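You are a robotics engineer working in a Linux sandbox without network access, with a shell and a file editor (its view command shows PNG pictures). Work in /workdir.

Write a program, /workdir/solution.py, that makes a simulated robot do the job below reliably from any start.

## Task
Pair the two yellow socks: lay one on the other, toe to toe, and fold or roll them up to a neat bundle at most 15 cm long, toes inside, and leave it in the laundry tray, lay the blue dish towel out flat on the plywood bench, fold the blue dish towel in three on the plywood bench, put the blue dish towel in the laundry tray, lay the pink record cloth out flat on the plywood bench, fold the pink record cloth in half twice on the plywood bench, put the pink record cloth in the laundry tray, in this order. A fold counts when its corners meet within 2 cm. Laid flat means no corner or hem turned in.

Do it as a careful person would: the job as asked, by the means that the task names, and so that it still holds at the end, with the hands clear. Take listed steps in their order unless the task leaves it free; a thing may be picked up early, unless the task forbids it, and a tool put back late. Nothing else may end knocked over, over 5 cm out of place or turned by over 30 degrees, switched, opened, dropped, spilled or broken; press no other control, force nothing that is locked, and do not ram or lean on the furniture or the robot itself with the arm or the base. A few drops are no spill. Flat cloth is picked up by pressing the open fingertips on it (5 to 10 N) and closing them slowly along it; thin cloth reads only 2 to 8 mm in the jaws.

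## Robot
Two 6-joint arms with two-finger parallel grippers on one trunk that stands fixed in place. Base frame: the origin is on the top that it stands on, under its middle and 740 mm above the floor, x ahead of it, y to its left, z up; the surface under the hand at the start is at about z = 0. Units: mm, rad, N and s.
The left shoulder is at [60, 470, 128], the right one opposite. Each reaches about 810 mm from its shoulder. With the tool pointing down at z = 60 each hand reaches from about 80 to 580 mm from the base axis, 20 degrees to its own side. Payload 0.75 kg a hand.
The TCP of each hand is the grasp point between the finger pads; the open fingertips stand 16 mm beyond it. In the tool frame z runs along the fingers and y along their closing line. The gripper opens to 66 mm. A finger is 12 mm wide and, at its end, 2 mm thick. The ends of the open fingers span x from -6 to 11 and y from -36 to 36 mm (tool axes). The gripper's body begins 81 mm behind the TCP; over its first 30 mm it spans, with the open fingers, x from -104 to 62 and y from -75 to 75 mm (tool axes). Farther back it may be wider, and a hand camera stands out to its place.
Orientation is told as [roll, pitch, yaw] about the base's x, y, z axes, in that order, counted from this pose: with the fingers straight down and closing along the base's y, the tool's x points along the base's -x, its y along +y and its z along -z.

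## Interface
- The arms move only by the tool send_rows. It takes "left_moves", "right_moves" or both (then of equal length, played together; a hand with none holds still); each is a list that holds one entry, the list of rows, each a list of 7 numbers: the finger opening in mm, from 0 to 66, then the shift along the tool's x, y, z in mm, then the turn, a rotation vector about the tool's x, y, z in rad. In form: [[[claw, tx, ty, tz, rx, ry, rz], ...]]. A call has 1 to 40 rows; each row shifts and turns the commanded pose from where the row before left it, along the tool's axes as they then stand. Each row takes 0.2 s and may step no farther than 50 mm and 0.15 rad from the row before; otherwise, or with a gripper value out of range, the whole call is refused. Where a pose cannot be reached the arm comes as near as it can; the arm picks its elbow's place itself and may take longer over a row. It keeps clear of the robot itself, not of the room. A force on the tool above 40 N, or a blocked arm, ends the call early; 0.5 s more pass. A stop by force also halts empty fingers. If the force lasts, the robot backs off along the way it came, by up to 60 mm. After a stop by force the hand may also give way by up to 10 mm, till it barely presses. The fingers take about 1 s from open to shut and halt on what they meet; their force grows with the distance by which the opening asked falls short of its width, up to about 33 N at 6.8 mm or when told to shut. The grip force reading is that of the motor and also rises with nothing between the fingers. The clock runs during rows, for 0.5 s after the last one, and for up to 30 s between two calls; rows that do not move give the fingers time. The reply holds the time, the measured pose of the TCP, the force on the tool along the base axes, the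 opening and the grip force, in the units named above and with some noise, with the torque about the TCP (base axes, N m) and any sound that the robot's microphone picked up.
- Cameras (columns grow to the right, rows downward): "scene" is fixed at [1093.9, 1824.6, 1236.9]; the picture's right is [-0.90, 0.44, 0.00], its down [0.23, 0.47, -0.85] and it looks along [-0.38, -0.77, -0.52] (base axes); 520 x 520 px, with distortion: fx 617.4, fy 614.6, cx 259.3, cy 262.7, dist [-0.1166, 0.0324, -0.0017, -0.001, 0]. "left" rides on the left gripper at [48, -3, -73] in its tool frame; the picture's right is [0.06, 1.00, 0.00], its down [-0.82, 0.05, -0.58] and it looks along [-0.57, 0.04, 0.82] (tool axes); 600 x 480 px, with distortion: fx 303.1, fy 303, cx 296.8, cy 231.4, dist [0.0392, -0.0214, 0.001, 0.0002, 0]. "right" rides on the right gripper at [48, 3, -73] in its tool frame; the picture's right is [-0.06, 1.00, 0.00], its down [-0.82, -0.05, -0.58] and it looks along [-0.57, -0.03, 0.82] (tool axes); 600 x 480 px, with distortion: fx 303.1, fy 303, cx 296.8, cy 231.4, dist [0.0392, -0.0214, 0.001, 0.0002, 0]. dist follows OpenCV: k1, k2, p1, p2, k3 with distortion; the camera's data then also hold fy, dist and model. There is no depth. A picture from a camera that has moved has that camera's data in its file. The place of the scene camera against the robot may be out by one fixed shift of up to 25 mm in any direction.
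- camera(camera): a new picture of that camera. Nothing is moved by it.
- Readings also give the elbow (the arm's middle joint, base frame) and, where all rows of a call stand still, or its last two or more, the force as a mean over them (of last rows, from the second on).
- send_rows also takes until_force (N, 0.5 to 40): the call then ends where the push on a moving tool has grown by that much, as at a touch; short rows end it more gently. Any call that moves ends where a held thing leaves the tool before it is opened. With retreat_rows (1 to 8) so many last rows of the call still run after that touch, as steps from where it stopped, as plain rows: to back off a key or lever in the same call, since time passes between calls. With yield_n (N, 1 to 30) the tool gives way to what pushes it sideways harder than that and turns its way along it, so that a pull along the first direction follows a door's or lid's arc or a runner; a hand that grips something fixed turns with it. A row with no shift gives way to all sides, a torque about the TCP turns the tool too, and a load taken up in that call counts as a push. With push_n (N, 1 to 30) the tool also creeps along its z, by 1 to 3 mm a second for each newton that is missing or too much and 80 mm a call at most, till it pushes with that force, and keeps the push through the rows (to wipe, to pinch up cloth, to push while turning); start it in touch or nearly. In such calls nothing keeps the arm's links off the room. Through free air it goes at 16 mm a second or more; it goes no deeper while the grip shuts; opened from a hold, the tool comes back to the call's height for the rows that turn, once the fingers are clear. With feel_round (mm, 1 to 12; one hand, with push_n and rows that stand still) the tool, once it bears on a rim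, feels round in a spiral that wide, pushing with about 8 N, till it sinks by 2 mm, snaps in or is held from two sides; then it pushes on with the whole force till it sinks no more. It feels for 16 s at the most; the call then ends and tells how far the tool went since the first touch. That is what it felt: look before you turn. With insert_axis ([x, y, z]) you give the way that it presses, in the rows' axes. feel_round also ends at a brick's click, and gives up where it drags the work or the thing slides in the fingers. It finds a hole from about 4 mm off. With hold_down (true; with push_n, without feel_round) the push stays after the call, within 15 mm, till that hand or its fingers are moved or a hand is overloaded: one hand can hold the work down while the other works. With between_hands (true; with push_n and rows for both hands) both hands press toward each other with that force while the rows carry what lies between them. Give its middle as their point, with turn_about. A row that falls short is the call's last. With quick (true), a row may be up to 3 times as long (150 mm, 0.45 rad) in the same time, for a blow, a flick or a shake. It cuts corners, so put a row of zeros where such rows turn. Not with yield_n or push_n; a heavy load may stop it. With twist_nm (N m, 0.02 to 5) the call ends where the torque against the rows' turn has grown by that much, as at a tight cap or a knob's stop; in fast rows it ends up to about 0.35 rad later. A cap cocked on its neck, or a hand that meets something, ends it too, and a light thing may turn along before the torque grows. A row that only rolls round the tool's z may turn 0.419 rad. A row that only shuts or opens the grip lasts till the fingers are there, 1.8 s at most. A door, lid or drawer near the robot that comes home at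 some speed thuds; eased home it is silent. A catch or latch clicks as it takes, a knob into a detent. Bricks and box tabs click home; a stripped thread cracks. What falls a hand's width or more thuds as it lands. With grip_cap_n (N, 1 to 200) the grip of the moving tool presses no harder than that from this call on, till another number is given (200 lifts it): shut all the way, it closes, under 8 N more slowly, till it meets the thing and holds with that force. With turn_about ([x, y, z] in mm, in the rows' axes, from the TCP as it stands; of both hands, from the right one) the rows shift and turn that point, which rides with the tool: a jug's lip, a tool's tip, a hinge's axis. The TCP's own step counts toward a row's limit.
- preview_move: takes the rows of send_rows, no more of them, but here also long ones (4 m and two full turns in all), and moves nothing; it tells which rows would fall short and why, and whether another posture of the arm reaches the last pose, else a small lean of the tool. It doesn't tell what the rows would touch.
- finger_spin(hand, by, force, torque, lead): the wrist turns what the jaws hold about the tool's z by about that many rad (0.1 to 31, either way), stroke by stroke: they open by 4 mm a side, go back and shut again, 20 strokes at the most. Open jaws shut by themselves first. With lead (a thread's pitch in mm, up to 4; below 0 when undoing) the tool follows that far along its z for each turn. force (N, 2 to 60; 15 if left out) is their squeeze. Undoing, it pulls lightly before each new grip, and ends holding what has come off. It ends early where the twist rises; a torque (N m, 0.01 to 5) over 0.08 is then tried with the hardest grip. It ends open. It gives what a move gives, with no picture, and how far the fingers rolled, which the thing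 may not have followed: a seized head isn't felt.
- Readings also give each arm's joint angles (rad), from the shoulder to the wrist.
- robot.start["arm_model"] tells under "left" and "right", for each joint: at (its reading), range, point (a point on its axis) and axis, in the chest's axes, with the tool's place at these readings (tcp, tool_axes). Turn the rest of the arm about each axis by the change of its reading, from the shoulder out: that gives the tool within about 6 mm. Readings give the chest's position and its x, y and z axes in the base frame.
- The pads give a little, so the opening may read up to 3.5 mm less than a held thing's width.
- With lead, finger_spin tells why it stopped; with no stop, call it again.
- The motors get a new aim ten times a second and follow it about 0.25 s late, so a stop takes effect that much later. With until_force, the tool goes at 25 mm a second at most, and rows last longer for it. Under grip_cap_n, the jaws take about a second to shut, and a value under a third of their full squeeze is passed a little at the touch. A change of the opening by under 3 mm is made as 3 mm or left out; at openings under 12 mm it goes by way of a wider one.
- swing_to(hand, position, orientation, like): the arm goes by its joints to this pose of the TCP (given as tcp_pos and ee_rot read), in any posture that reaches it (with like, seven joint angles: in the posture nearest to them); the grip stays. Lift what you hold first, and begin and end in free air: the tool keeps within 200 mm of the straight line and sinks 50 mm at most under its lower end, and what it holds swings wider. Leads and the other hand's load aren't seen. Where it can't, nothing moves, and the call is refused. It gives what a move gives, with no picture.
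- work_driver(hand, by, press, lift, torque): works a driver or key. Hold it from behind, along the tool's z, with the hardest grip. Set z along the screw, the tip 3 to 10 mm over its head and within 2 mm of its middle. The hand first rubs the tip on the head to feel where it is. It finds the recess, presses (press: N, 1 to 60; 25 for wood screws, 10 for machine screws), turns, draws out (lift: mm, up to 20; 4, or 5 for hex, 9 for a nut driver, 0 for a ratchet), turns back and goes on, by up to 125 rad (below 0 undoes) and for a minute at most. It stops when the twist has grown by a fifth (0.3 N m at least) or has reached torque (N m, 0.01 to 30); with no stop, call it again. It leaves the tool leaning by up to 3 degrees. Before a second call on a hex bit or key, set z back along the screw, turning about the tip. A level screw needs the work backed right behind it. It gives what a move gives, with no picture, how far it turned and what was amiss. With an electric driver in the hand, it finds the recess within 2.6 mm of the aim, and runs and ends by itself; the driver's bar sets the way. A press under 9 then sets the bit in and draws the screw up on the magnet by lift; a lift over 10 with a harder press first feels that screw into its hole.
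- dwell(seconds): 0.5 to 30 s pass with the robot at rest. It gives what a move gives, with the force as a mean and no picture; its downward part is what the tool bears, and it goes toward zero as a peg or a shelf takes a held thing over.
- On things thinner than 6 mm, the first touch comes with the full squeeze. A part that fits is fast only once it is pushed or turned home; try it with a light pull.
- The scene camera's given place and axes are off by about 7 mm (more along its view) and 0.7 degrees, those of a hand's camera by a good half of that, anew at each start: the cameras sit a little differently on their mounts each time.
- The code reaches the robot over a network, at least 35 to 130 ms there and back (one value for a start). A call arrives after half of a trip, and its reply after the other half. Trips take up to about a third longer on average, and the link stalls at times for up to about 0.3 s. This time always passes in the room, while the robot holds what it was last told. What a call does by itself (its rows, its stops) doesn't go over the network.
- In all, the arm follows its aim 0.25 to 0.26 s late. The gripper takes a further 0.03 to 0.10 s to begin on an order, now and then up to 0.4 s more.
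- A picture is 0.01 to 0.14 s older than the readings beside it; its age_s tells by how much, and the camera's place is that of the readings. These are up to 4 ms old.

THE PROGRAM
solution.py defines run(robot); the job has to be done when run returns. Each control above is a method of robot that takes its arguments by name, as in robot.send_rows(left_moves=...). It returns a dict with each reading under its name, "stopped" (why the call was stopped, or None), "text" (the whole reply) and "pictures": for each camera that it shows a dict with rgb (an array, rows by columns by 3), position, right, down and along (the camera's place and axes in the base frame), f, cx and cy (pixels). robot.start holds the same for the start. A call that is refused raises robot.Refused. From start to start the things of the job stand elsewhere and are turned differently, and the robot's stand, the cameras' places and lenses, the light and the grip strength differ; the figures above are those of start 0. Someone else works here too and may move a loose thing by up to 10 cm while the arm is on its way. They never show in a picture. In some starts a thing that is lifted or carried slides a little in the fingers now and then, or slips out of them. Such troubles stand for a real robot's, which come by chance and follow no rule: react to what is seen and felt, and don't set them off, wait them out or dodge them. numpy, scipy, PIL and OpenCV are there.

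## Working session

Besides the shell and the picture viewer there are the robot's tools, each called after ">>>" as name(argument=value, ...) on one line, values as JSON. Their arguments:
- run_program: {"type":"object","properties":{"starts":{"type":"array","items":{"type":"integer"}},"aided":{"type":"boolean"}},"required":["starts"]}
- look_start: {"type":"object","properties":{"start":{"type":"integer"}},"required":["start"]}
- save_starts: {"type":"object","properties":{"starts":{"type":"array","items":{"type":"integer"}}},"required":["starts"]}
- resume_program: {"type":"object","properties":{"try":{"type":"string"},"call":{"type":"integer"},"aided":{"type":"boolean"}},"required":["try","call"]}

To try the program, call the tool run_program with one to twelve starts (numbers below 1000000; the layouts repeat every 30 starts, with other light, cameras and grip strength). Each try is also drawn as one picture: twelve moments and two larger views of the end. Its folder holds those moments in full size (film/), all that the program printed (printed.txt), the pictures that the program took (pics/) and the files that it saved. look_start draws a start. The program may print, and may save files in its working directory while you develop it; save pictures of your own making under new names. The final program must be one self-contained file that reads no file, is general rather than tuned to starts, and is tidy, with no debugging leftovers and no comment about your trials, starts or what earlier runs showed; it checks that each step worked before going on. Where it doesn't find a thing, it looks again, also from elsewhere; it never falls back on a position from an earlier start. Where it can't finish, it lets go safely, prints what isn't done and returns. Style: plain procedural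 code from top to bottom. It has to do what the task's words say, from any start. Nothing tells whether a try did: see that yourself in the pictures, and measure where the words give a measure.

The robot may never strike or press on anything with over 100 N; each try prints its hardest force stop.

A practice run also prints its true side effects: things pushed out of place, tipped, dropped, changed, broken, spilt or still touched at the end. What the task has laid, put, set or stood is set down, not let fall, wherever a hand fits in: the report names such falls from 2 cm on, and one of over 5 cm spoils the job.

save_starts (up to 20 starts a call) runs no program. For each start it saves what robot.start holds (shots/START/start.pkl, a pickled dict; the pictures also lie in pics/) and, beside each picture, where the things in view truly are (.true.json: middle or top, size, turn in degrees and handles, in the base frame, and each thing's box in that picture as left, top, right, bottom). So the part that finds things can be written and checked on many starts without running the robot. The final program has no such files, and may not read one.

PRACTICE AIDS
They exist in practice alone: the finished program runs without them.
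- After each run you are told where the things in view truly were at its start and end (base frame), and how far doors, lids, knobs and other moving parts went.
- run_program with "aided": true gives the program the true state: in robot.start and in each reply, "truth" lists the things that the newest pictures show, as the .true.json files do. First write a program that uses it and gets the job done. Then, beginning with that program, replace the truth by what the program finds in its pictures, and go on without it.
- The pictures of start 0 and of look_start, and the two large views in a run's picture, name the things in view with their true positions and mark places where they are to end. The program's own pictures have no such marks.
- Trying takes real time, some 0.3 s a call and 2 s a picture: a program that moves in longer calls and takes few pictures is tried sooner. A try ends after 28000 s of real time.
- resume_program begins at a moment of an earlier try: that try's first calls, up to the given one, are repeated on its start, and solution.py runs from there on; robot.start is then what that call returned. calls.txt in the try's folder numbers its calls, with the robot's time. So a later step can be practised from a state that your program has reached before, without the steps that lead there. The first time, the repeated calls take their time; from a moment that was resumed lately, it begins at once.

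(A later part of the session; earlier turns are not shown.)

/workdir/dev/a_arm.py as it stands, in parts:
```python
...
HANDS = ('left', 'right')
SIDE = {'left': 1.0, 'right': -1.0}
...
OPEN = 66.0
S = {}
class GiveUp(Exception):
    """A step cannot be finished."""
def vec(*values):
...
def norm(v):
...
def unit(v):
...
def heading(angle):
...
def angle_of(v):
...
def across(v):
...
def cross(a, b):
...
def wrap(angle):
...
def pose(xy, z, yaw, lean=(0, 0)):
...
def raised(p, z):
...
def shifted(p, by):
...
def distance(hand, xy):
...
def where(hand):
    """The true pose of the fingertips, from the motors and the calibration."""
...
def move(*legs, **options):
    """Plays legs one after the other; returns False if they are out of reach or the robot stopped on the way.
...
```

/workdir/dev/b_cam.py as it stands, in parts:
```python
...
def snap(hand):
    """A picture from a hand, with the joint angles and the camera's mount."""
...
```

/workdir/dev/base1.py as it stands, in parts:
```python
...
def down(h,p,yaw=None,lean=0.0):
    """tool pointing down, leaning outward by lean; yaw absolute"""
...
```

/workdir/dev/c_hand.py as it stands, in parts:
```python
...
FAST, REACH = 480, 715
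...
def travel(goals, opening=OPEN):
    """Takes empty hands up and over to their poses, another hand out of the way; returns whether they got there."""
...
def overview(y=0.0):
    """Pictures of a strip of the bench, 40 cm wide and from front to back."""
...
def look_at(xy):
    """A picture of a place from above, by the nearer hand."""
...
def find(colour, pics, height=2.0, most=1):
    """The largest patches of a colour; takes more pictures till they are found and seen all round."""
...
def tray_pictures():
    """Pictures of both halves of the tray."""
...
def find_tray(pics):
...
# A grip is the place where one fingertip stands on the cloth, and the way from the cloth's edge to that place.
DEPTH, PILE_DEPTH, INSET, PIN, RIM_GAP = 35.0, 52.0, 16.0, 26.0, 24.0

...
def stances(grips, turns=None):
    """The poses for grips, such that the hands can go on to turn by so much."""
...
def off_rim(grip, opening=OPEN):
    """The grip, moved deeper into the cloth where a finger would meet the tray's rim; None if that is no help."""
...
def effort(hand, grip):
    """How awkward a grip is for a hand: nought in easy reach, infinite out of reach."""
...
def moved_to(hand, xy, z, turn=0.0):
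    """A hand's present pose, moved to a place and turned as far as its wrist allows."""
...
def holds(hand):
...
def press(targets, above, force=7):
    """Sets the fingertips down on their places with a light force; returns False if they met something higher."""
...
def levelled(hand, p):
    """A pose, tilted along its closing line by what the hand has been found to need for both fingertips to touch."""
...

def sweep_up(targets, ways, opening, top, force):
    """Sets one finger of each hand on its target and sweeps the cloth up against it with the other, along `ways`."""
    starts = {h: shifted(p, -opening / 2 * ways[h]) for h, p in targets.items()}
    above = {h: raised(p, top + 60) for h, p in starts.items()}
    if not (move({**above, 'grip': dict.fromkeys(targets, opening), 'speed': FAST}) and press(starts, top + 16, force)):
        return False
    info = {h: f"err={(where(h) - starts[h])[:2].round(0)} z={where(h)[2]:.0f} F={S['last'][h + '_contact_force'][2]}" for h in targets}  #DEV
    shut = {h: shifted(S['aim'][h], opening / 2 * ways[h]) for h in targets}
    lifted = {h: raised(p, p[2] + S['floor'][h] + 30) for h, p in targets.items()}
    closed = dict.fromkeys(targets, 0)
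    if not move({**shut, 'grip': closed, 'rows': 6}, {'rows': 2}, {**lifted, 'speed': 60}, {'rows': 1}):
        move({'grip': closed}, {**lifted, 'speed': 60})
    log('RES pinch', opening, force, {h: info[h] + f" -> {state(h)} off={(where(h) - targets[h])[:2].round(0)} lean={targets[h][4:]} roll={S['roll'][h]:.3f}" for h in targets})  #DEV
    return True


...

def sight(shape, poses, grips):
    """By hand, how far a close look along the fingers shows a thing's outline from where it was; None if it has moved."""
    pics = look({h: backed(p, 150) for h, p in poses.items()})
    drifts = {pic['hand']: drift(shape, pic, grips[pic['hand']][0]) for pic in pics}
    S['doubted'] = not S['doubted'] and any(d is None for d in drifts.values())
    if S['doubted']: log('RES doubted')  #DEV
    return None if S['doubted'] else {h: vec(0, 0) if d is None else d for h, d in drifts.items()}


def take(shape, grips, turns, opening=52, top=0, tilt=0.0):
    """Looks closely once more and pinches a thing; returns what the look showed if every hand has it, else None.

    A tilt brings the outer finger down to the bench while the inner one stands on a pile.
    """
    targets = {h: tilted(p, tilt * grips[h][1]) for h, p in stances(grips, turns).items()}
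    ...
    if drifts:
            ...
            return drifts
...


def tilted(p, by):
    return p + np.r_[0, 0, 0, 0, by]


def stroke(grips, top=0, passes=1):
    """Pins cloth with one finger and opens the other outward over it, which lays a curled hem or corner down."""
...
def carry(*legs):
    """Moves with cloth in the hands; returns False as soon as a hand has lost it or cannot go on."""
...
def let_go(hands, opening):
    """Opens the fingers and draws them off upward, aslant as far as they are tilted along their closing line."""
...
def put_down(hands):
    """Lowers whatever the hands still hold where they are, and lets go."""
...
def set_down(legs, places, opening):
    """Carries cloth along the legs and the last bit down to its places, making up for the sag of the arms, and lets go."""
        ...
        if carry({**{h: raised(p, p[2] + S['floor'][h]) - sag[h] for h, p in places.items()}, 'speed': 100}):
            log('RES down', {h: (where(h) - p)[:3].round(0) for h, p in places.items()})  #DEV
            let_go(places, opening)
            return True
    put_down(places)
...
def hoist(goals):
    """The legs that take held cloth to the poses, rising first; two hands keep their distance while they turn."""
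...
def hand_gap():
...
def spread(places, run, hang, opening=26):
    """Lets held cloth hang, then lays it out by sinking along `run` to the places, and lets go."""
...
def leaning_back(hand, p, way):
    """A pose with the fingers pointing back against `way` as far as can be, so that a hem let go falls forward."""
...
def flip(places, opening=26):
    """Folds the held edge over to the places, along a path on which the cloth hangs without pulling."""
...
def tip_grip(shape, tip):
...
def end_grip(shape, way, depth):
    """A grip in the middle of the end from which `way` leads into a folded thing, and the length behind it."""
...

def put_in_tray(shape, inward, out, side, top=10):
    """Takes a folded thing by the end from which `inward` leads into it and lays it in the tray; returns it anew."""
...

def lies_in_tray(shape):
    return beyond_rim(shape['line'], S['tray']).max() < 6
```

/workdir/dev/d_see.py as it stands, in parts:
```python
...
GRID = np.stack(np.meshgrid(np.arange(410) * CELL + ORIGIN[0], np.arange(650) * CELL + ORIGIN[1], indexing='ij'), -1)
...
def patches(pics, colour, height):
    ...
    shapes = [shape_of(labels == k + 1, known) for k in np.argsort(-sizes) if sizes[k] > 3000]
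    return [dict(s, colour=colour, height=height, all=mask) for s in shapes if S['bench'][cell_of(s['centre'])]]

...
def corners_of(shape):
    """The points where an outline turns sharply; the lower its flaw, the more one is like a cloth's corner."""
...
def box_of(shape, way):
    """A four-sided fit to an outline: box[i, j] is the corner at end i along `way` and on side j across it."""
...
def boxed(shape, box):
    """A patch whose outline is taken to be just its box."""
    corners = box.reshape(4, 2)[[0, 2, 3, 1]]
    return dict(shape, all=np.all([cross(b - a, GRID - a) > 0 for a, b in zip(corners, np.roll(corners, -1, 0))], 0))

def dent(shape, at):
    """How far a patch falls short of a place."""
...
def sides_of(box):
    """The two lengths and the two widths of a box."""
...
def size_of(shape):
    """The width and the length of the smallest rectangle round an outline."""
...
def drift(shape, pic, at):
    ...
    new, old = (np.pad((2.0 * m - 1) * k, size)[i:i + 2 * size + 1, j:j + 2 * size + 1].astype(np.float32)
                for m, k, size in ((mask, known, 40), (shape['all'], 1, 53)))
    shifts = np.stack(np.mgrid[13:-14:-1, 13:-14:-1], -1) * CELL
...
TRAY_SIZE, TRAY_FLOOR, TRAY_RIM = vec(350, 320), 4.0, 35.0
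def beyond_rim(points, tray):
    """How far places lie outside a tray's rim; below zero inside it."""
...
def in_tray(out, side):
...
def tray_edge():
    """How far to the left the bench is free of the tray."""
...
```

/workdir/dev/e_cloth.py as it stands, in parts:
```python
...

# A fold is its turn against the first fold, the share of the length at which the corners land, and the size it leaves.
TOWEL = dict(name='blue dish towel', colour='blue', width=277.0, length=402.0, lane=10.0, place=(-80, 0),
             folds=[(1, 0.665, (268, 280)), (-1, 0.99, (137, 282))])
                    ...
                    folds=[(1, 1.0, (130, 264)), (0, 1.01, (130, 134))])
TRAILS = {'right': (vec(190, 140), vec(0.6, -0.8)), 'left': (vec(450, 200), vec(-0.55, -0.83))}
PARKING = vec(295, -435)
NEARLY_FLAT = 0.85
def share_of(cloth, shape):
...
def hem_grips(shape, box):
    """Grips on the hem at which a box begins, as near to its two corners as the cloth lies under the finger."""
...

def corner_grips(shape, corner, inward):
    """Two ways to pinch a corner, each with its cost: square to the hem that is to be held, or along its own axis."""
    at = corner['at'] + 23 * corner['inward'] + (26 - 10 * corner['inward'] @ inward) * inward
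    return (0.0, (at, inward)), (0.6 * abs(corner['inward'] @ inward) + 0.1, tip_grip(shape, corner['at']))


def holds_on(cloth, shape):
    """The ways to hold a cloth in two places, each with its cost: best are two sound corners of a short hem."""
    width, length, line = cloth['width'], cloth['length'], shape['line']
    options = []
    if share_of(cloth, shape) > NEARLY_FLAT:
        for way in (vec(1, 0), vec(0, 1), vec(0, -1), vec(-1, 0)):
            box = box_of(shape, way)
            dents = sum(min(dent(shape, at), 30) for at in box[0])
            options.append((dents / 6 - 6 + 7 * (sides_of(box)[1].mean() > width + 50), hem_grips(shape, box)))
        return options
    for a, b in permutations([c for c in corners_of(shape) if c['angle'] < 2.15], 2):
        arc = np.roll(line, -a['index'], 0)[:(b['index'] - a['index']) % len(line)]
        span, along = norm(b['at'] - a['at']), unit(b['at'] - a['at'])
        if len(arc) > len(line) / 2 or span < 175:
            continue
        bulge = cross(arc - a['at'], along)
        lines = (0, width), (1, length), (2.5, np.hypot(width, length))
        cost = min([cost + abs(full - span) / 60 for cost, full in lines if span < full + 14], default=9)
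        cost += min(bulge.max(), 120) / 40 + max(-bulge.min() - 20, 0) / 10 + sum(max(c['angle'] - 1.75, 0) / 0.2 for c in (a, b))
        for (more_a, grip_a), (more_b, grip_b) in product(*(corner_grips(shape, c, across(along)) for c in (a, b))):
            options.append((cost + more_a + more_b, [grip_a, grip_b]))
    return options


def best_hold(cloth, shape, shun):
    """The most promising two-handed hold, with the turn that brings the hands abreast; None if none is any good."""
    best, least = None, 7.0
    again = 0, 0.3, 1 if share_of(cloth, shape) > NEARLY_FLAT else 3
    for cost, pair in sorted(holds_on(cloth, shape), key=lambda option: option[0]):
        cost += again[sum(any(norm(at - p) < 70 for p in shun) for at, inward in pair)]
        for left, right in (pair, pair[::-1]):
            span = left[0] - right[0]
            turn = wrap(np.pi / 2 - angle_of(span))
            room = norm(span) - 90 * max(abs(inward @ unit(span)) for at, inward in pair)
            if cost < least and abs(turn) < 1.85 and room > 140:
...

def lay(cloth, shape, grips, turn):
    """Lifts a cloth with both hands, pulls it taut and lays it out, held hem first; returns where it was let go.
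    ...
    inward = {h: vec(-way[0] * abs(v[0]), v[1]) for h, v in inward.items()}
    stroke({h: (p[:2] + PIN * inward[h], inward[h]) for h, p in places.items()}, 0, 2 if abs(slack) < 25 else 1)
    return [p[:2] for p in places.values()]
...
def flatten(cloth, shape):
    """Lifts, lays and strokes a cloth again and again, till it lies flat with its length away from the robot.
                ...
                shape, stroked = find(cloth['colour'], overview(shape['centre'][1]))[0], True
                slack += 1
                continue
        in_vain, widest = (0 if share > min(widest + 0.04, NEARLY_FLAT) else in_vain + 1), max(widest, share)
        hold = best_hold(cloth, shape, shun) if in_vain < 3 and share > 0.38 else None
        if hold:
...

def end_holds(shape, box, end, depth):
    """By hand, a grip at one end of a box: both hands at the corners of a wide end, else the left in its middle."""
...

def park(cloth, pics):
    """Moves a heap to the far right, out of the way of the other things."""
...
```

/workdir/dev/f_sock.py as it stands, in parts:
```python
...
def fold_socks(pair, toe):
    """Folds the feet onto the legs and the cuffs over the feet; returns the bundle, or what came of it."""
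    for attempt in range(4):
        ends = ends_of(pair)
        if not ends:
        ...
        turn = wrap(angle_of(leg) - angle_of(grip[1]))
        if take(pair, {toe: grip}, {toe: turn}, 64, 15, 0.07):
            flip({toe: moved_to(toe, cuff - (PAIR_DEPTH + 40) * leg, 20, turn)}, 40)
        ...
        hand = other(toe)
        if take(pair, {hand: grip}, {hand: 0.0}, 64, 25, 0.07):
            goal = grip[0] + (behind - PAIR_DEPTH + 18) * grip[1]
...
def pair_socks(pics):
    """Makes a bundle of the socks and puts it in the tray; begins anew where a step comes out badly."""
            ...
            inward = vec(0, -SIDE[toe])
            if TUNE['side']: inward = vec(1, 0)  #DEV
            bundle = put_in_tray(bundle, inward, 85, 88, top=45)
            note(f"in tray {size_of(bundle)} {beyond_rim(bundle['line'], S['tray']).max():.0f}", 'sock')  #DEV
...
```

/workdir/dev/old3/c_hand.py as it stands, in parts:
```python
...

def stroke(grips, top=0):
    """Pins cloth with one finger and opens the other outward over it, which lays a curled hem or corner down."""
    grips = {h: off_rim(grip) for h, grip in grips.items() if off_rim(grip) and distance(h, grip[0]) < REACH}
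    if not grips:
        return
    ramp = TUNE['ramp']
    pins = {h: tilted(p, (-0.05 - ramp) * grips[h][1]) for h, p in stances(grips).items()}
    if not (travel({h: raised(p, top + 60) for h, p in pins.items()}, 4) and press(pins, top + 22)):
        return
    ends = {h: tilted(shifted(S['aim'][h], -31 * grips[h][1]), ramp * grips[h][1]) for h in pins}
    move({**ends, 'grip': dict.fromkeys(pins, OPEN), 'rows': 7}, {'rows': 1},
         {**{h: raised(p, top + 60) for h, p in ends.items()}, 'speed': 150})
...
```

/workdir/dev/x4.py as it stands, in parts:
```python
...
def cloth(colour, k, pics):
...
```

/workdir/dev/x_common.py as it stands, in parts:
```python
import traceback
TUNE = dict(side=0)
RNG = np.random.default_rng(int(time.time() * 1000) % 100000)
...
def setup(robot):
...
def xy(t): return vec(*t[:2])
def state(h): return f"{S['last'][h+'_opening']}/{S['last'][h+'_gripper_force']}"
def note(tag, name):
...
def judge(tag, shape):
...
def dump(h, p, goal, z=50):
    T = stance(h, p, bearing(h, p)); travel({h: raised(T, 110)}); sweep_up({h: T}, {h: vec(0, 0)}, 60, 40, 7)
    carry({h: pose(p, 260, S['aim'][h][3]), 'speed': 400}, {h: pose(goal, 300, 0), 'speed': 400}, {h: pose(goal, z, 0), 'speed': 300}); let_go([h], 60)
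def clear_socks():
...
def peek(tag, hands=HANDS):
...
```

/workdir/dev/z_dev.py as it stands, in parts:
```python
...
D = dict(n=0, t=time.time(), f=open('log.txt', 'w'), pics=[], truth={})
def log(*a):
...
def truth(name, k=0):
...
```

View /workdir/pics/v.png

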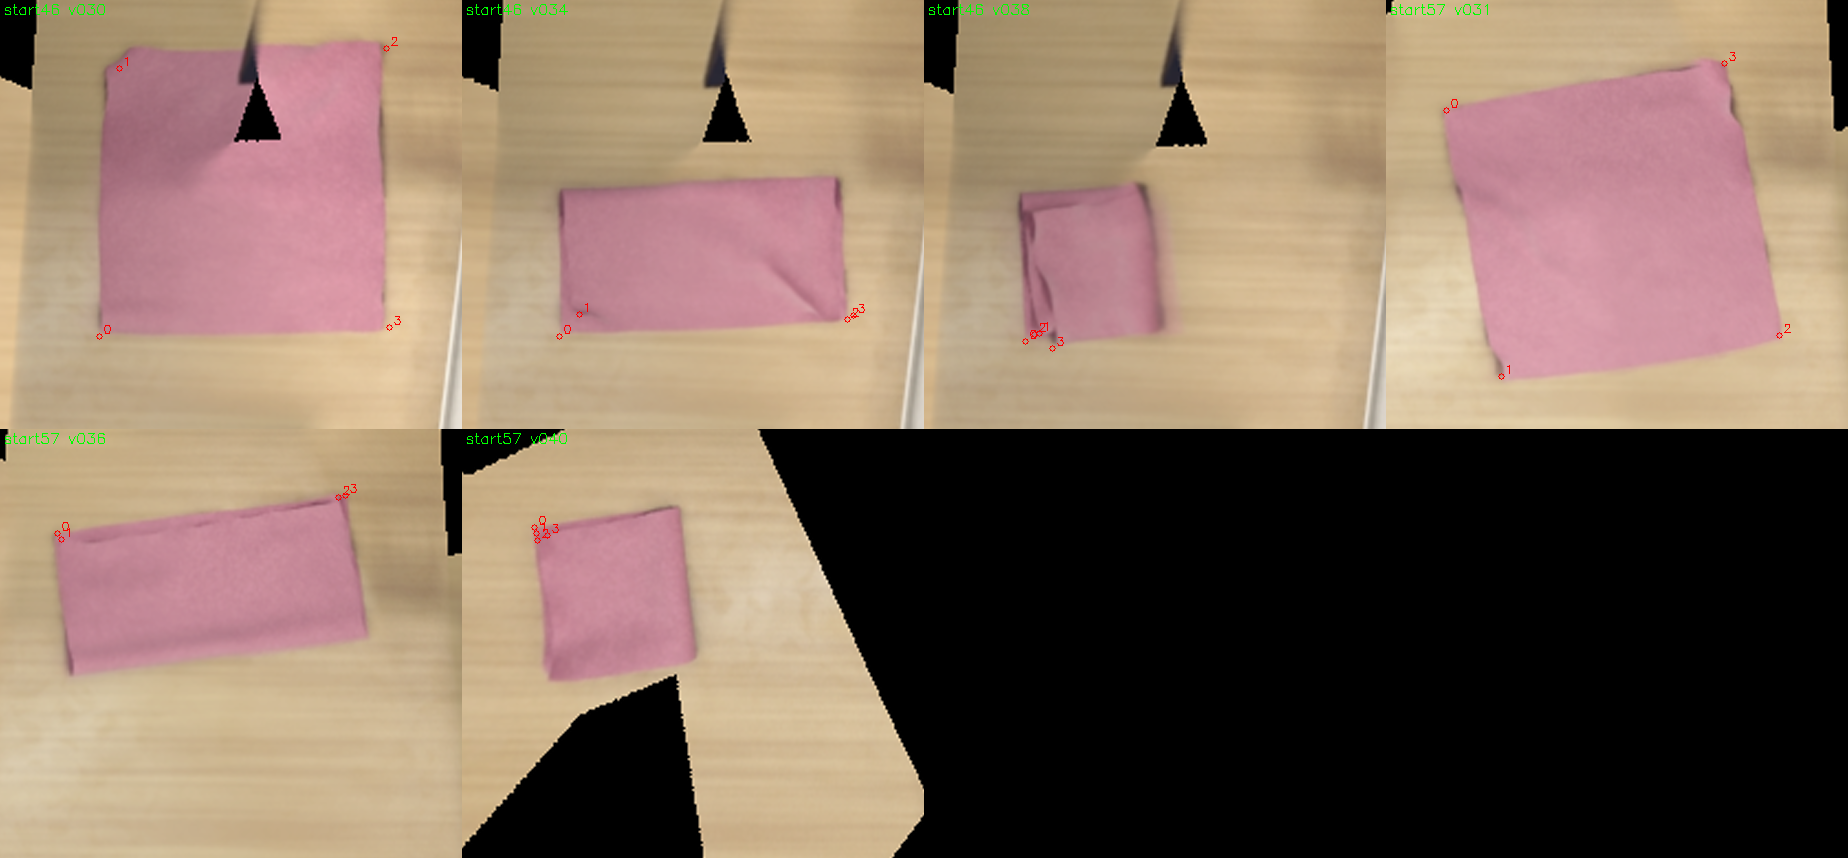

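```bash
cd /workdir/dev; python3 - <<'E'
import re
def sub(f,a,b,n=1):
    s=open(f).read(); assert s.count(a)>=1,(f,a); open(f,'w').write(s.replace(a,b) if n==0 else s.replace(a,b,n))
def cut(f,start,end,new):
    s=open(f).read(); i=s.index(start); j=s.index(end,i) if end else len(s); open(f,'w').write(s[:i]+new+s[j:])

# wide window for boxed shapes
sub('d_see.py',"""    return dict(shape, all=np.all([cross(b - a, GRID - a) > 0 for a, b in zip(corners, np.roll(corners, -1, 0))], 0))""",
"""    inside = np.all([cross(b - a, GRID - a) > 0 for a, b in zip(corners, np.roll(corners, -1, 0))], 0)
    return dict(shape, all=inside, window=85)""")
sub('d_see.py',"""dict(s, colour=colour, height=height, all=mask)""","""dict(s, colour=colour, height=height, all=mask, window=40)""")
sub('d_see.py',"""((mask, known, 40), (shape['all'], 1, 53)))""","""((mask, known, shape['window']), (shape['all'], 1, shape['window'] + 13)))""")

cut('c_hand.py','def sweep_up(','def sight(','''def jaw(pin, way, opening, pile):
    """The pose with one fingertip on a pile of this height at `pin`, and the other on the bench behind it."""
    opening = max(opening, 1.7 * pile)
    tilt = np.arcsin(pile / (opening + 1e-9))
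    return raised(tilted(shifted(pin, -opening / 2 * np.cos(tilt) * way), tilt * way), pin[2] + pile / 2)


def sweep_up(pins, ways, opening, top, pile, force):
    """Sets one finger of each hand on its pin and sweeps the cloth up against it with the other, along `ways`."""
    starts = {h: jaw(p, ways[h], opening, pile) for h, p in pins.items()}
    above = {h: raised(p, top + 60) for h, p in starts.items()}
    if not (move({**above, 'grip': dict.fromkeys(pins, opening), 'speed': FAST}) and press(starts, top + 16, force)):
        return False
    info = {h: f"err={(where(h) - starts[h])[:2].round(0)} z={where(h)[2]:.0f} F={S['last'][h + '_contact_force'][2]}" for h in pins}  #DEV
    legs = [{**{h: S['aim'][h] - starts[h] + jaw(p, ways[h], width, pile) for h, p in pins.items()}, 'grip': dict.fromkeys(pins, width)}
            for width in np.linspace(opening, 0, 7 + int(pile / 3))[1:]]
    lifted = {h: raised(jaw(shifted(p, 15 * ways[h]), ways[h], 0, pile), p[2] + S['floor'][h] + pile + 30) for h, p in pins.items()}
    if not move(*legs, {'rows': 2}, {**lifted, 'speed': 70}, {'rows': 1}):
        move({'grip': dict.fromkeys(pins, 0)}, {**lifted, 'speed': 70})
    log('RES pinch', opening, force, pile, {h: info[h] + f" -> {state(h)} lean={pins[h][4:]} roll={S['roll'][h]:.3f}" for h in pins})  #DEV
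    return True


def pinch(shape, targets, inward, opening, top, pile):
    """Pinches a thing at the targets. A hand that comes up empty tries again: tilted, harder and a little farther in."""
    closing = {h: across(heading(p[3])) for h, p in targets.items()}
    sense = {h: np.sign(closing[h] @ inward[h]) for h in targets}
    empty = list(targets)
    for tilt, inset, force in ((0.0, 0, 7), (0.04, 6, 10), (-0.035, 10, 10)):
        trials = {}
        for hand in empty:
            p, along = levelled(hand, targets[hand]), heading(targets[hand][3])
            p = shifted(p, inset * along * np.sign(along @ (shape['centre'] - p[:2])))
            trials[hand] = tilted(p, tilt * sense[hand] * closing[hand])
        if not sweep_up(trials, {h: sense[h] * closing[h] for h in empty}, opening, top, pile, force):
            break
        for hand in filter(holds, empty):
            S['roll'][hand] = float(np.clip(S['roll'][hand] + 0.5 * tilt * sense[hand] * (top == 0), -0.05, 0.05))
        empty = [h for h in targets if not holds(h)]
        if not empty:
            return True
    return False


''')
cut('c_hand.py','def take(','def tilted(','''def take(shape, grips, turns, opening=52, top=0, pile=0.0):
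    """Looks closely once more and pinches a thing; returns what the look showed if every hand has it, else None.

    `top` is how high it may stand, `pile` how thick its layers are when pressed.
    """
    targets = stances(grips, turns)
    drifts = sight(shape, {h: raised(p, top) for h, p in targets.items()}, grips)
    if drifts:
        targets = {h: shifted(p, drifts[h]) for h, p in targets.items()}
        if pinch(shape, targets, {h: grips[h][1] for h in grips}, opening, top, pile):
            return drifts
        put_down(grips)
    return None


''')
cut('c_hand.py','def stroke(','# ----','''def stroke(grips, top=0):
    """Pins cloth with one finger and opens the other outward over it, which lays a curled hem or corner down."""
    grips = {h: off_rim(grip) for h, grip in grips.items() if off_rim(grip) and distance(h, grip[0]) < REACH}
    starts = {h: tilted(levelled(h, p), -0.03 * grips[h][1]) for h, p in stances(grips).items()}
    if grips and travel({h: raised(p, top + 60) for h, p in starts.items()}, 4) and press(starts, top + 22):
        ends = {h: raised(shifted(S['aim'][h], -31 * grips[h][1]), S['aim'][h][2] + 1) for h in grips}
        move({**ends, 'grip': dict.fromkeys(grips, OPEN), 'rows': 7}, {'rows': 1},
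             {**{h: raised(p, top + 60) for h, p in ends.items()}, 'speed': 150})


''')
cut('c_hand.py','def put_in_tray(','def lies_in_tray(','''def put_in_tray(shape, inward, out, side, pile):
    """Takes a folded thing by the end from which `inward` leads into it and lays it in the tray; returns it anew."""
    find_tray(tray_pictures())
    way, thick = -np.sign(inward[1]) * S['tray']['side'], pile > 10
    depth, opening, top = (50, OPEN, 45) if thick else (TUNE['depth'], 58, 15)
    for attempt in range(4):
        grip, behind = end_grip(shape, inward, depth)
        turn = wrap(angle_of(-way) - angle_of(grip[1]))
        if take(shape, {'left': grip}, {'left': turn}, opening, top, pile):
            break
        shape = find(shape['colour'], look_at(shape['centre']), shape['height'])[0]
    else:
        return shape
    peek('scooped', ['left']); note('scooped', shape['colour'].replace('yellow', 'sock'))  #DEV
    goal = in_tray(out, side) + (behind - depth) / 2 * way
    place = leaning_back('left', moved_to('left', goal, TRAY_FLOOR + 10 + pile / 2, turn), way)
    if thick:
        spread({'left': place}, 110 * way, behind + 20, 60)
    else:
        # A folded cloth is drawn over the rim, since its layers would part if it hung.
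        rim = in_tray(out, -TRAY_SIZE[1] / 2)
        path = (rim - 60 * way, 85), (rim + 35 * way, 85), (goal - 15 * way, 36)
        set_down([{'left': pose(xy, z, place[3], place[4:]), 'speed': 150} for xy, z in path], {'left': place}, 46)
    peek('released', ['left'])  #DEV
    pics = tray_pictures()
    find_tray(pics)
    return find(shape['colour'], pics, shape['height'] + TRAY_FLOOR)[0]


''')
sub('c_hand.py',"""            let_go(places, opening)
            return True""","""            if D.get('peek'): peek('down', places)  #DEV
            let_go(places, opening)
            return True""")
sub('c_hand.py',"DEPTH, PILE_DEPTH, INSET, PIN, RIM_GAP = 35.0, 52.0, 16.0, 26.0, 24.0","DEPTH, INSET, PIN, RIM_GAP = 35.0, 16.0, 26.0, 24.0")

# cloth
cut('e_cloth.py','# A fold is its turn','TRAILS =','''TOWEL = dict(name='blue dish towel', colour='blue', width=277.0, length=402.0, lane=10.0, place=(-80, -4), layers=3)
RECORD_CLOTH = dict(name='pink record cloth', colour='pink', width=259.0, length=259.0, lane=20.0, place=(85, -62), layers=4)
''')
sub('e_cloth.py',"""for h, p in places.items()}, 0, 2 if abs(slack) < 25 else 1)""","""for h, p in places.items()})""")
cut('e_cloth.py','def corner_grips(','def lay(','''def corner_grips(shape, corner, inward):
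    """Three ways to pinch a corner, each with its cost: square to the hem that is to be held, along its own axis, or along the hem."""
    def square_to(way):
        return corner['at'] + 23 * corner['inward'] + (26 - 10 * corner['inward'] @ way) * way, way
    along = across(inward) * np.sign(across(inward) @ corner['inward'])
    return (0.0, square_to(inward)), (0.6 * abs(corner['inward'] @ inward) + 0.1, tip_grip(shape, corner['at'])), (1.2, square_to(along))


def holds_on(cloth, shape):
    """The ways to hold a cloth in two places, each with its cost: best are two sound corners of a short hem."""
    width, length, line = cloth['width'], cloth['length'], shape['line']
    options = []
    if share_of(cloth, shape) > NEARLY_FLAT:
        for way in (vec(1, 0), vec(0, 1), vec(0, -1), vec(-1, 0)):
            box = box_of(shape, way)
            dents, hem, long = sum(min(dent(shape, at), 30) for at in box[0]), *sides_of(box)[1][[0]], sides_of(box)[1].mean() > width + 50
            options.append((dents / 6 - 6 + 7 * long + min(max((length if long else width) - hem - 8, 0) / 8, 5), hem_grips(shape, box)))
        return options
    for a, b in permutations([c for c in corners_of(shape) if c['angle'] < 2.15], 2):
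        arc = np.roll(line, -a['index'], 0)[:(b['index'] - a['index']) % len(line)]
        span, along = norm(b['at'] - a['at']), unit(b['at'] - a['at'])
        if len(arc) > len(line) / 2 or span < 175:
            continue
        bulge = cross(arc - a['at'], along)
        lines = (0, width), (1, length), (2.5, np.hypot(width, length))
        cost = min([cost + abs(full - span) / 60 for cost, full in lines if span < full + 14], default=9)
        cost += min(bulge.max(), 120) / 40 + max(-bulge.min() - 20, 0) / 10 + sum(max(c['angle'] - 1.75, 0) / 0.2 for c in (a, b))
        for (more_a, grip_a), (more_b, grip_b) in product(*(corner_grips(shape, c, across(along)) for c in (a, b))):
            options.append((cost + more_a + more_b, [grip_a, grip_b]))
    return options


def best_hold(cloth, shape, anew):
    """The most promising two-handed hold, with the turn that brings the hands abreast; None if none is any good.

    If it is to be done `anew`, a hold that turns the cloth is preferred, since the last one did no good.
    """
    best, least = None, 7.0
    for cost, pair in sorted(holds_on(cloth, shape), key=lambda option: option[0]):
        for left, right in (pair, pair[::-1]):
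            span = left[0] - right[0]
            turn = wrap(np.pi / 2 - angle_of(span))
            room = norm(span) - 45 * sum(abs(inward @ unit(span)) for at, inward in pair)
            if cost < least and abs(turn) < 1.85 and room > 140:
                total = cost + 0.4 * abs(turn) + anew * (abs(turn) < 0.6) + effort('left', left) + effort('right', right)
                if total < least:
                    best, least = ({'left': left, 'right': right}, turn), total
    log('RES hold', round(least, 1), best)  #DEV
    return best


''')
sub('e_cloth.py',"""        hold = best_hold(cloth, shape, shun) if in_vain < 3 and share > 0.38 else None""","""        hold = best_hold(cloth, shape, 3 * in_vain * (share < NEARLY_FLAT)) if in_vain < 3 and share > 0.38 else None""")
sub('e_cloth.py',"slack += 1\n","slack += 3\n")
cut('e_cloth.py','def end_holds(','def park(','''def grips_across(box, share, beyond):
    """By hand, grips so far beyond the line that cuts a box at a share of its length: two on a long line, else one."""
    line, inward = (1 - share) * box[0] + share * box[1], unit((box[1] - box[0]).sum(0))
    line = line[np.argsort(-line[:, 1])] + beyond * inward
    if norm(line[0] - line[1]) < 200:
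        return {'left': (line.mean(0), inward)}
    return {h: (at + TUNE['inset'] * unit(line.mean(0) - at), inward) for h, at in zip(HANDS, line)}


def take_crease(shape, way, share):
    """Pinches a ridge up along the line at this share of a cloth's length; returns the grips, or None."""
    box = box_of(shape, way)
    grips = grips_across(box, share, TUNE['ridge'] / 2)
    here = take(boxed(shape, box), grips, dict.fromkeys(grips, 0.0), TUNE['ridge'])
    note(f"fold {way} {box.reshape(4, 2).round(0).tolist()} here {here}", shape['colour']); peek('ridge', grips)  #DEV
    return grips if here else None


def fold_in_three(shape, way):
    """Takes a cloth a third along `way` and lays that crease on the far hem, the first third trailing on top."""
    box = box_of(shape, way)
    ends = grips_across(box, 1.0, 4 - TUNE['ridge'] / 2)
    there = sight(boxed(shape, box), stances(ends, dict.fromkeys(ends, 0.0)), ends)
    if there and take_crease(shape, way, 1 / 3):
        places = {h: pose(at + there[h], 10, S['aim'][h][3], S['aim'][h][4:]) for h, (at, inward) in ends.items()}
        if flip({h: leaning_back(h, p, ends[h][1]) for h, p in places.items()}):
            snap('left'); note('laid', shape['colour'])  #DEV
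            stroke({h: (p[:2] - PIN * ends[h][1], -ends[h][1]) for h, p in places.items()})
    return find(shape['colour'], overview(shape['centre'][1]), 6.0)[0]


def fold_in_half(shape, way, goal):
    """Lifts a cloth by its middle line till both halves hang, and lays them down along `way`, the crease at the goal."""
    grips = take_crease(shape, way, 0.5)
    if grips:
        gap, turn = hand_gap() * (len(grips) == 2), wrap(angle_of(way) - angle_of(grips['left'][1]))
        places = {h: leaning_back(h, pose(goal + vec(0, SIDE[h] * gap / 2), 8, S['aim'][h][3] + turn, S['aim'][h][4:]), way) for h in grips}
        carry(*hoist({h: raised(shifted(p, -200 * way), 160) for h, p in places.items()})); peek('hang', grips); note('hang', shape['colour'])  #DEV
        if spread(places, 200 * way, 115, 30) and gap:
            snap('left'); note('laid', shape['colour'])  #DEV
            stroke({h: (p[:2] - PIN * way, -way) for h, p in places.items()})
    return find(shape['colour'], overview(shape['centre'][1]), 6.0)[0]


def has_size(shape, size):
    """Whether a folded cloth has the size and the square outline that it has when its corners meet."""
    miss = size_of(shape) - np.sort(size)
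    judge(f"size {size_of(shape)} fill {shape['area'] / size_of(shape).prod():.2f}", shape)  #DEV
    return -24 < miss.min() and miss.max() < 28 and shape['area'] > 0.8 * size_of(shape).prod()


def fold_away(cloth, pics):
    """Lays a cloth out flat, folds it and puts it in the tray; begins anew where a step comes out badly."""
    shape = find(cloth['colour'], pics, 8.0)[0]
    for attempt in range(TUNE['tries']):
        shape, held = flatten(cloth, shape)
        if cloth is TOWEL:
            shape, size = fold_in_three(shape, vec(-held, 0)), (137, 280)
        else:
            shape, size = fold_in_half(shape, vec(1, 0), vec(420, 0)), (130, 262)
            if has_size(shape, size):
                shape, size = fold_in_half(shape, vec(0, 1), vec(shape['centre'][0], min(110, tray_edge() - 130))), (132, 132)
        if has_size(shape, size):
            shape = put_in_tray(shape, vec(0, -1), *cloth['place'], 2.0 * cloth['layers'])
            if has_size(shape, size) and lies_in_tray(shape):
                return
    raise GiveUp('the %s does not stay folded' % cloth['name'])


''')
sub('f_sock.py',"{toe: turn}, 64, 15, 0.07)","{toe: turn}, 64, 15, 4.0)")
sub('f_sock.py',"{hand: 0.0}, 64, 25, 0.07)","{hand: 0.0}, 64, 25, 4.0)")
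sub('f_sock.py',"""            if TUNE['side']: inward = vec(1, 0)  #DEV
            bundle = put_in_tray(bundle, inward, 85, 88, top=45)""","""            if TUNE['spine']: inward = -inward  #DEV
            bundle = put_in_tray(bundle, inward, 85, 88, 15.0)""")
sub('f_sock.py',"""    for attempt in range(4):
        pair, toe""","""    for attempt in range(TUNE['tries']):
        pair, toe""")
sub('x_common.py',"TUNE = dict(side=0)","TUNE = dict(spine=0, depth=36, inset=20, ridge=44, tries=1)")
sub('x_common.py',"sweep_up({h: T}, {h: vec(0, 0)}, 60, 40, 7)","sweep_up({h: T}, {h: vec(0, 0)}, 60, 40, 0, 7)")
E
grep -n "sock.*pinch\|RES pinch 64" ../runs/023_start{30,33,39,42}/log.txt | cut -c1-200; grep -h "RES pinch 66" ../runs/023_start{30,33,39,42}/log.txt | cut -c1-160
```

```text
../runs/023_start30/log.txt:219:RES pinch 64 7 {'right': 'err=[-3. -1.] z=1 F=12.9 -> 4.1/22.1 off=[-1. -0.] lean=[-0.04  0.06] roll=0.000'}
../runs/023_start30/log.txt:235:RES pinch 64 7 {'left': 'err=[-0.  2.] z=3 F=8.2 -> 6.5/7.7 off=[-0.  4.] lean=[-0.01 -0.07] roll=0.000'}
../runs/023_start33/log.txt:348:RES pinch 64 7 {'left': 'err=[-0.  1.] z=3 F=10.4 -> 4.8/21.4 off=[-5.  5.] lean=[-0.04 -0.06] roll=0.000'}
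../runs/023_start33/log.txt:365:RES pinch 64 7 {'right': 'err=[-1.  4.] z=8 F=7.2 -> 5.8/20.6 off=[-3. -2.] lean=[-0.02  0.07] roll=0.000'}
../runs/023_start39/log.txt:136:RES pinch 64 7 {'right': 'err=[-1. -2.] z=2 F=10.5 -> 4.7/24.1 off=[-2. -2.] lean=[-0.03  0.06] roll=0.000'}
../runs/023_start39/log.txt:161:RES pinch 64 7 {'left': 'err=[2. 1.] z=7 F=7.9 -> 4.0/23.7 off=[-0.  4.] lean=[-0.02 -0.07] roll=0.000'}
../runs/023_start42/log.txt:144:RES pinch 64 7 {'right': 'err=[-2.  0.] z=4 F=11.2 -> 4.0/21.5 off=[-3. -4.] lean=[-0.04  0.06] roll=0.000'}
../runs/023_start42/log.txt:163:RES pinch 64 7 {'left': 'err=[1. 2.] z=1 F=14.7 -> 5.0/22.2 off=[-1.  5.] lean=[-0.04 -0.06] roll=0.000'}
../runs/023_start42/log.txt:566:RES pinch 64 7 {'right': 'err=[-0. -0.] z=5 F=11.3 -> 4.0/21.7 off=[-2. -5.] lean=[-0.03  0.06] roll=0.000'}
../runs/023_start42/log.txt:583:RES pinch 64 7 {'left': 'err=[-0. -2.] z=3 F=10.2 -> 6.3/12.6 off=[-2.  3.] lean=[-0.02 -0.07] roll=0.000'}
RES pinch 66.0 7 {'left': 'err=[ 1. -3.] z=16 F=15.5 -> 7.4/16.6 off=[-2.  2.] lean=[0.26 0.12] roll=0.000'}
RES pinch 66.0 7 {'left': 'err=[1. 2.] z=5 F=16.5 -> 5.2/4.3 off=[-4.  8.] lean=[0.1  0.02] roll=0.000'}
RES pinch 66.0 7 {'left': 'err=[2. 1.] z=15 F=10.6 -> 5.0/14.6 off=[0. 2.] lean=[0.14 0.06] roll=0.000'}
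RES pinch 66.0 7 {'left': 'err=[-1.  0.] z=4 F=12.0 -> 4.0/23.5 off=[3. 2.] lean=[ 0.   -0.03] roll=0.000'}
RES pinch 66.0 7 {'left': 'err=[2. 1.] z=8 F=8.2 -> 7.3/22.1 off=[0. 4.] lean=[ 0.09 -0.05] roll=0.000'}
```

```bash
cd /workdir/dev; cat > x10.py <<'E'
def main(robot):
    log('RES begin wall', time.strftime('%H:%M:%S')); robot.dwell(seconds=8)
E
python3 build.py x10
```

```text
(no output)
```

>>> run_program(starts=[0], aided=true)

```text
start 0: the program ran to its end; ended at 9 s after 1 calls; force stops 0; side effects: none; picture: runs/024_start0/film.png
truly, at the start (base frame, mm): wash tray top [488.0, 440.0, 4.0], turned 85.0 degrees; yellow sock middle [526.0, 7.0, 3.0], its own corners (two of the hem, then the upper outer ends) [[625.0, -149.0, 7.0], [449.0, -27.0, 2.0], [474.0, 195.0, 3.0], [548.0, 182.0, 6.0]], the middle of its top edge [546.0, -15.0, 3.0], 100% lying open; yellow sock middle [224.0, 130.0, 14.0], its own corners (two of the hem, then the upper outer ends) [[176.0, 158.0, 8.0], [275.0, 104.0, 1.0], [292.0, 151.0, 2.0], [279.0, 89.0, 13.0]], the middle of its top edge [192.0, 120.0, 22.0], 37% lying open; blue dish towel middle [578.0, -303.0, 24.0], its own corners [[550.0, -447.0, 1.0], [510.0, -336.0, 1.0], [518.0, -180.0, 1.0], [544.0, -315.0, 45.0]], 21% lying open; plywood bench top [310.0, 50.0, 0.0], turned 90.0 degrees; pink record cloth middle [371.0, -283.0, 16.0], its own corners [[416.0, -369.0, 1.0], [390.0, -295.0, 1.0], [405.0, -178.0, 1.0], [388.0, -298.0, 36.0]], 28% lying open; laundry tray middle [488.0, 440.0, 18.0], turned 85.0 degrees
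truly, at the end (base frame, mm): wash tray top [488.0, 440.0, 4.0], turned 85.0 degrees; yellow sock middle [526.0, 7.0, 3.0], its own corners (two of the hem, then the upper outer ends) [[625.0, -149.0, 7.0], [449.0, -27.0, 2.0], [474.0, 195.0, 3.0], [548.0, 182.0, 6.0]], the middle of its top edge [546.0, -15.0, 3.0], 100% lying open; yellow sock middle [224.0, 130.0, 14.0], its own corners (two of the hem, then the upper outer ends) [[176.0, 158.0, 8.0], [275.0, 104.0, 1.0], [292.0, 151.0, 2.0], [279.0, 89.0, 13.0]], the middle of its top edge [192.0, 120.0, 22.0], 37% lying open; blue dish towel middle [578.0, -303.0, 24.0], its own corners [[550.0, -447.0, 1.0], [510.0, -336.0, 1.0], [518.0, -180.0, 1.0], [544.0, -315.0, 45.0]], 21% lying open; plywood bench top [310.0, 50.0, 0.0], turned 90.0 degrees; pink record cloth middle [371.0, -283.0, 16.0], its own corners [[416.0, -369.0, 1.0], [390.0, -295.0, 1.0], [405.0, -178.0, 1.0], [388.0, -298.0, 36.0]], 28% lying open; laundry tray middle [488.0, 440.0, 18.0], turned 85.0 degrees
```

>>> run_program(starts=[1], aided=true)

```text
start 1: the program ran to its end; ended at 9 s after 1 calls; force stops 0; side effects: none; picture: runs/025_start1/film.png
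truly, at the start (base frame, mm): wash tray top [484.0, 447.0, 4.0], turned 89.0 degrees; yellow sock middle [315.0, 64.0, 3.0], its own corners (two of the hem, then the upper outer ends) [[381.0, -108.0, 6.0], [232.0, 45.0, 2.0], [302.0, 258.0, 2.0], [372.0, 230.0, 6.0]], the middle of its top edge [330.0, 37.0, 2.0], 100% lying open; yellow sock middle [182.0, 188.0, 14.0], its own corners (two of the hem, then the upper outer ends) [[134.0, 213.0, 8.0], [235.0, 166.0, 1.0], [249.0, 213.0, 2.0], [240.0, 151.0, 13.0]], the middle of its top edge [151.0, 176.0, 22.0], 38% lying open; blue dish towel middle [578.0, -303.0, 24.0], its own corners [[550.0, -447.0, 1.0], [510.0, -336.0, 1.0], [518.0, -180.0, 1.0], [544.0, -315.0, 45.0]], 21% lying open; plywood bench top [310.0, 50.0, 0.0], turned 90.0 degrees; pink record cloth middle [273.0, -266.0, 16.0], its own corners [[313.0, -353.0, 1.0], [290.0, -291.0, 1.0], [306.0, -155.0, 1.0], [298.0, -281.0, 20.0]], 26% lying open; laundry tray middle [484.0, 447.0, 18.0], turned 89.0 degrees
truly, at the end (base frame, mm): wash tray top [484.0, 447.0, 4.0], turned 89.0 degrees; yellow sock middle [315.0, 64.0, 3.0], its own corners (two of the hem, then the upper outer ends) [[381.0, -108.0, 6.0], [232.0, 45.0, 2.0], [302.0, 258.0, 2.0], [372.0, 230.0, 6.0]], the middle of its top edge [330.0, 37.0, 2.0], 100% lying open; yellow sock middle [182.0, 188.0, 14.0], its own corners (two of the hem, then the upper outer ends) [[134.0, 213.0, 8.0], [235.0, 166.0, 1.0], [249.0, 213.0, 2.0], [240.0, 151.0, 13.0]], the middle of its top edge [151.0, 176.0, 22.0], 38% lying open; blue dish towel middle [578.0, -303.0, 24.0], its own corners [[550.0, -447.0, 1.0], [510.0, -336.0, 1.0], [518.0, -180.0, 1.0], [544.0, -315.0, 45.0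]], 21% lying open; plywood bench top [310.0, 50.0, 0.0], turned 90.0 degrees; pink record cloth middle [273.0, -266.0, 16.0], its own corners [[313.0, -353.0, 1.0], [290.0, -291.0, 1.0], [306.0, -155.0, 1.0], [298.0, -281.0, 20.0]], 26% lying open; laundry tray middle [484.0, 447.0, 18.0], turned 89.0 degrees
```

```bash
cd /workdir/runs; grep -H wall 024*/log.txt 025*/log.txt
```

```text
024_start0/log.txt:RES begin wall 16:10:13
024_start0/log.txt:RES end wall 16:10:29
025_start1/log.txt:RES begin wall 16:11:28
025_start1/log.txt:RES end wall 16:11:44
```

```bash
cd /workdir/dev; cat > x6.py <<'E'
def main(robot):
    s, pics = setup(robot); D['cap'] = 400
    socks, towel, pink = (1, 5, 12, 7), (2, 6, 14, 17), (11, 20, 23, 24)
    group = next(g for g in (socks, towel, pink, (s,)) if s in g); k = group.index(s)
    TUNE.update(spine=k % 2 * (k > 1), depth=(32, 42)[k % 2], ridge=(40, 52)[k // 2]); log('RES', s, TUNE)
    order = 'spb' if s in socks else 'bp' if s in towel else 'pb'
    if order[0] != 'p': park(RECORD_CLOTH, pics)
    if order[0] != 's': clear_socks()
    D['peek'] = 0
    for k in order:
        try:
            if k == 's': pair_socks(overview(60))
            else: fold_away(TOWEL if k == 'b' else RECORD_CLOTH, look_at(xy(truth('blue' if k == 'b' else 'pink')['centre'])))
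            log('RES done', k, S['last']['time_s'])
        except GiveUp as e:
            log('RES gaveup', k, e); put_down(HANDS); overview()
            for t in list(D['truth']['yellow sock']) if k == 's' else [truth('blue' if k == 'b' else 'pink')]:
                if beyond_rim(xy(t['centre']), S['tray']) > 0: dump('left', xy(t['centre']), in_tray(85, 90))
E
cat > x7.py <<'E'
def main(robot):
    s, pics = setup(robot); global has_size; has_size = lambda *a: True; log('RES', s)
    import sys
    if 'blue' in sys.argv:
        sh = find('blue', overview())[0]
        lay(TOWEL, sh, *best_hold(TOWEL, sh, 0))
        for w in (1, -1): fold_in_three(sh, vec(w, 0))
        for w in (1, -1): put_in_tray(find('pink', pics)[0], vec(0, w), 85, 88, 15.0)
    if 'pink' in sys.argv:
        sh = find('pink', overview())[0]; lay(RECORD_CLOTH, sh, *best_hold(RECORD_CLOTH, sh, 0))
        sh, held = flatten(RECORD_CLOTH, sh)
        fold_in_half(sh, vec(1, 0), vec(420, 0))
    if 'half' in sys.argv:
        sh = find('pink', overview())[0]; fold_in_half(sh, vec(0, 1), vec(380, 110)); put_in_tray(sh, vec(0, -1), 85, -52, 8.0)
    if 'sock' in sys.argv: clear_socks(); pair_socks(overview(60))
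E
python3 build.py x7; for a in blue pink half; do python3 dry.py 0 $a; grep -E "RES (crashed|unreach|lost|travel|high)|Error" /tmp/dry/log.txt | cut -c1-300; tail -2 /tmp/dry/log.txt | cut -c1-200; done; grep -A40 "RES pinch" /tmp/dry/log.txt | grep -v "cam\|drift" | cut -c1-170 | head -60
```

```text
RES unreachable {'left': array([ 241.47, -223.73,   -8.5 ,   -0.77,    0.92,   -0.3 ]), 'right': array([ 270. , -440. ,  260. ,    0.3,    0. ,    0. ])} {'left': array([ 243.83, -221.32,   -8.5 ,   -0.77,    0.99,   -0.23])}
RES tray (array([438., 450.]), np.float64(0.0)) 0.48 [488.0, 440.0, 18.0] 85.0
RES end wall 16:12:24
[65] cam left
RES end wall 16:12:28
[66] cam left
RES end wall 16:12:33
RES pinch 44 7 0.0 {'left': 'err=[-1.  3.] z=-4 F=10 -> 2/20 lean=[0. 0.] roll=0.000'}
RES fold [0. 1.] [[320.0, -66.0], [190.0, -65.0], [320.0, 194.0], [190.0, 194.0]] here {'left': array([0., 0.])} view 0 t 19.8 [[416, -369, 1], [390, -295, 1], [405, -178
[34] rows=7 t=21.8 real=2   | l [380. -90. 160.] [ 0.   0.  -0.6] lag[ 0. -0.  0.] Fz=10 op=2/20
RES hang view 0 t 21.8 [[416, -369, 1], [390, -295, 1], [405, -178, 1], [388, -298, 36]] open 0.28 top 55.0 size None
[36] rows=13 t=25.0 real=2   | l [380. 100.  26.] [ 0.   0.  -0.6] lag[ 0. -0.  0.] Fz=10 op=2/20
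[37] rows=2 t=25.9 real=2   | l [380. 110.   4.] [ 0.   0.  -0.6] lag[ 0. -0.  0.] Fz=10 op=2/20
RES down {'left': array([ 0., -0., -4.])}
[38] rows=3 t=27.1 real=2   | l [380. 143.  64.] [ 0.   0.  -0.6] lag[ 0. -0.  0.] Fz=10 op=30.0/0
[39] rows=7 t=29.1 real=2   | l [370. 279. 340.] [-1.57  0.08 -0.17] lag[-0. -0. -0.] Fz=10 op=66.0/0 | r [ 370. -151.  340.] [1.57 0.08 0.17] lag[0. 0. 0.] Fz=10 op=66.0
[42] rows=5 t=30.7 real=2   | l [182. 103. 320.] [-1.25  0.   -0.  ] lag[ 0. -0. -0.] Fz=10 op=66.0/0 | r [ 270. -440.  260.] [0.3 0.  0. ] lag[-0.  0. -0.] Fz=10 op=66.0
[44] rows=9 t=33.0 real=3   | l [404. 487. 360.] [ 1.57  0.12 -0.  ] lag[-0.  0. -0.] Fz=10 op=66.0/0
[46] rows=9 t=35.3 real=3   | l [404. 377. 360.] [-1.57  0.12 -0.  ] lag[-0.  0. -0.] Fz=10 op=66.0/0
RES tray (array([438., 450.]), np.float64(0.0)) 0.48 [488.0, 440.0, 18.0] 85.0
[48] rows=5 t=36.8 real=4   | l [256. 158. 165.] [ 0.  0. -0.] lag[ 0. -0.  0.] Fz=10 op=66.0/0
[50] rows=1 t=37.5 real=4   | l [254. 187.  75.] [ 0.    0.   -0.14] lag[ 0. -0.  0.] Fz=10 op=58.0/0
[51] rows=1 t=38.2 real=4   | l [254. 187.  27.] [ 0.    0.   -0.14] lag[ 0. -0.  0.] Fz=10 op=58.0/0
[52] rows=3 t=39.4 real=4   | l [252. 189.  -6.] [ 0.    0.   -0.14] lag[ 0. -0.  0.] Fz=10 op=58.0/0
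[53] rows=15 t=42.9 real=4   | l [254. 148.  28.] [ 0.    0.   -0.63] lag[ 0. -0.  0.] Fz=10 op=2/20
RES pinch 58 7 8.0 {'left': 'err=[-2.  2.] z=-6 F=10 -> 2/20 lean=[0. 0.] roll=0.000'}
RES scooped view 0 t 42.9 [[416, -369, 1], [390, -295, 1], [405, -178, 1], [388, -298, 36]] open 0.28 top 55.0 size None
[55] rows=20 t=47.4 real=4   | l [523. 477.  36.] [ 0.   0.  -0.6] lag[-0. -0. -0.] Fz=10 op=2/20
[56] rows=2 t=48.3 real=4   | l [523. 492.   8.] [ 0.   0.  -0.6] lag[-0. -0. -0.] Fz=10 op=2/20
RES down {'left': array([ -0.,  -0., -10.])}
[57] rows=3 t=49.4 real=4   | l [523. 525.  68.] [ 0.   0.  -0.6] lag[-0.  0. -0.] Fz=10 op=46.0/0
[59] rows=7 t=51.3 real=4   | l [388. 505. 360.] [ 1.57  0.12 -0.  ] lag[-0.  0. -0.] Fz=10 op=66.0/0
[61] rows=9 t=53.6 real=4   | l [388. 395. 360.] [-1.57  0.12 -0.  ] lag[-0.  0. -0.] Fz=10 op=66.0/0
RES tray (array([462., 450.]), np.float64(0.0)) 0.48 [488.0, 440.0, 18.0] 85.0
[63] rows=6 t=55.4 real=5   | l [181.  50. 320.] [-1.29  0.01 -0.05] lag[0. 0. 0.] Fz=10 op=66.0/0
[65] rows=3 t=56.5 real=5   | l [239. 206. 320.] [-0.97  0.   -0.  ] lag[0. 0. 0.] Fz=10 op=66.0/0
RES end wall 16:12:33
```

```bash
cd /workdir/dev; python3 build.py x6
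```

```text
(no output)
```

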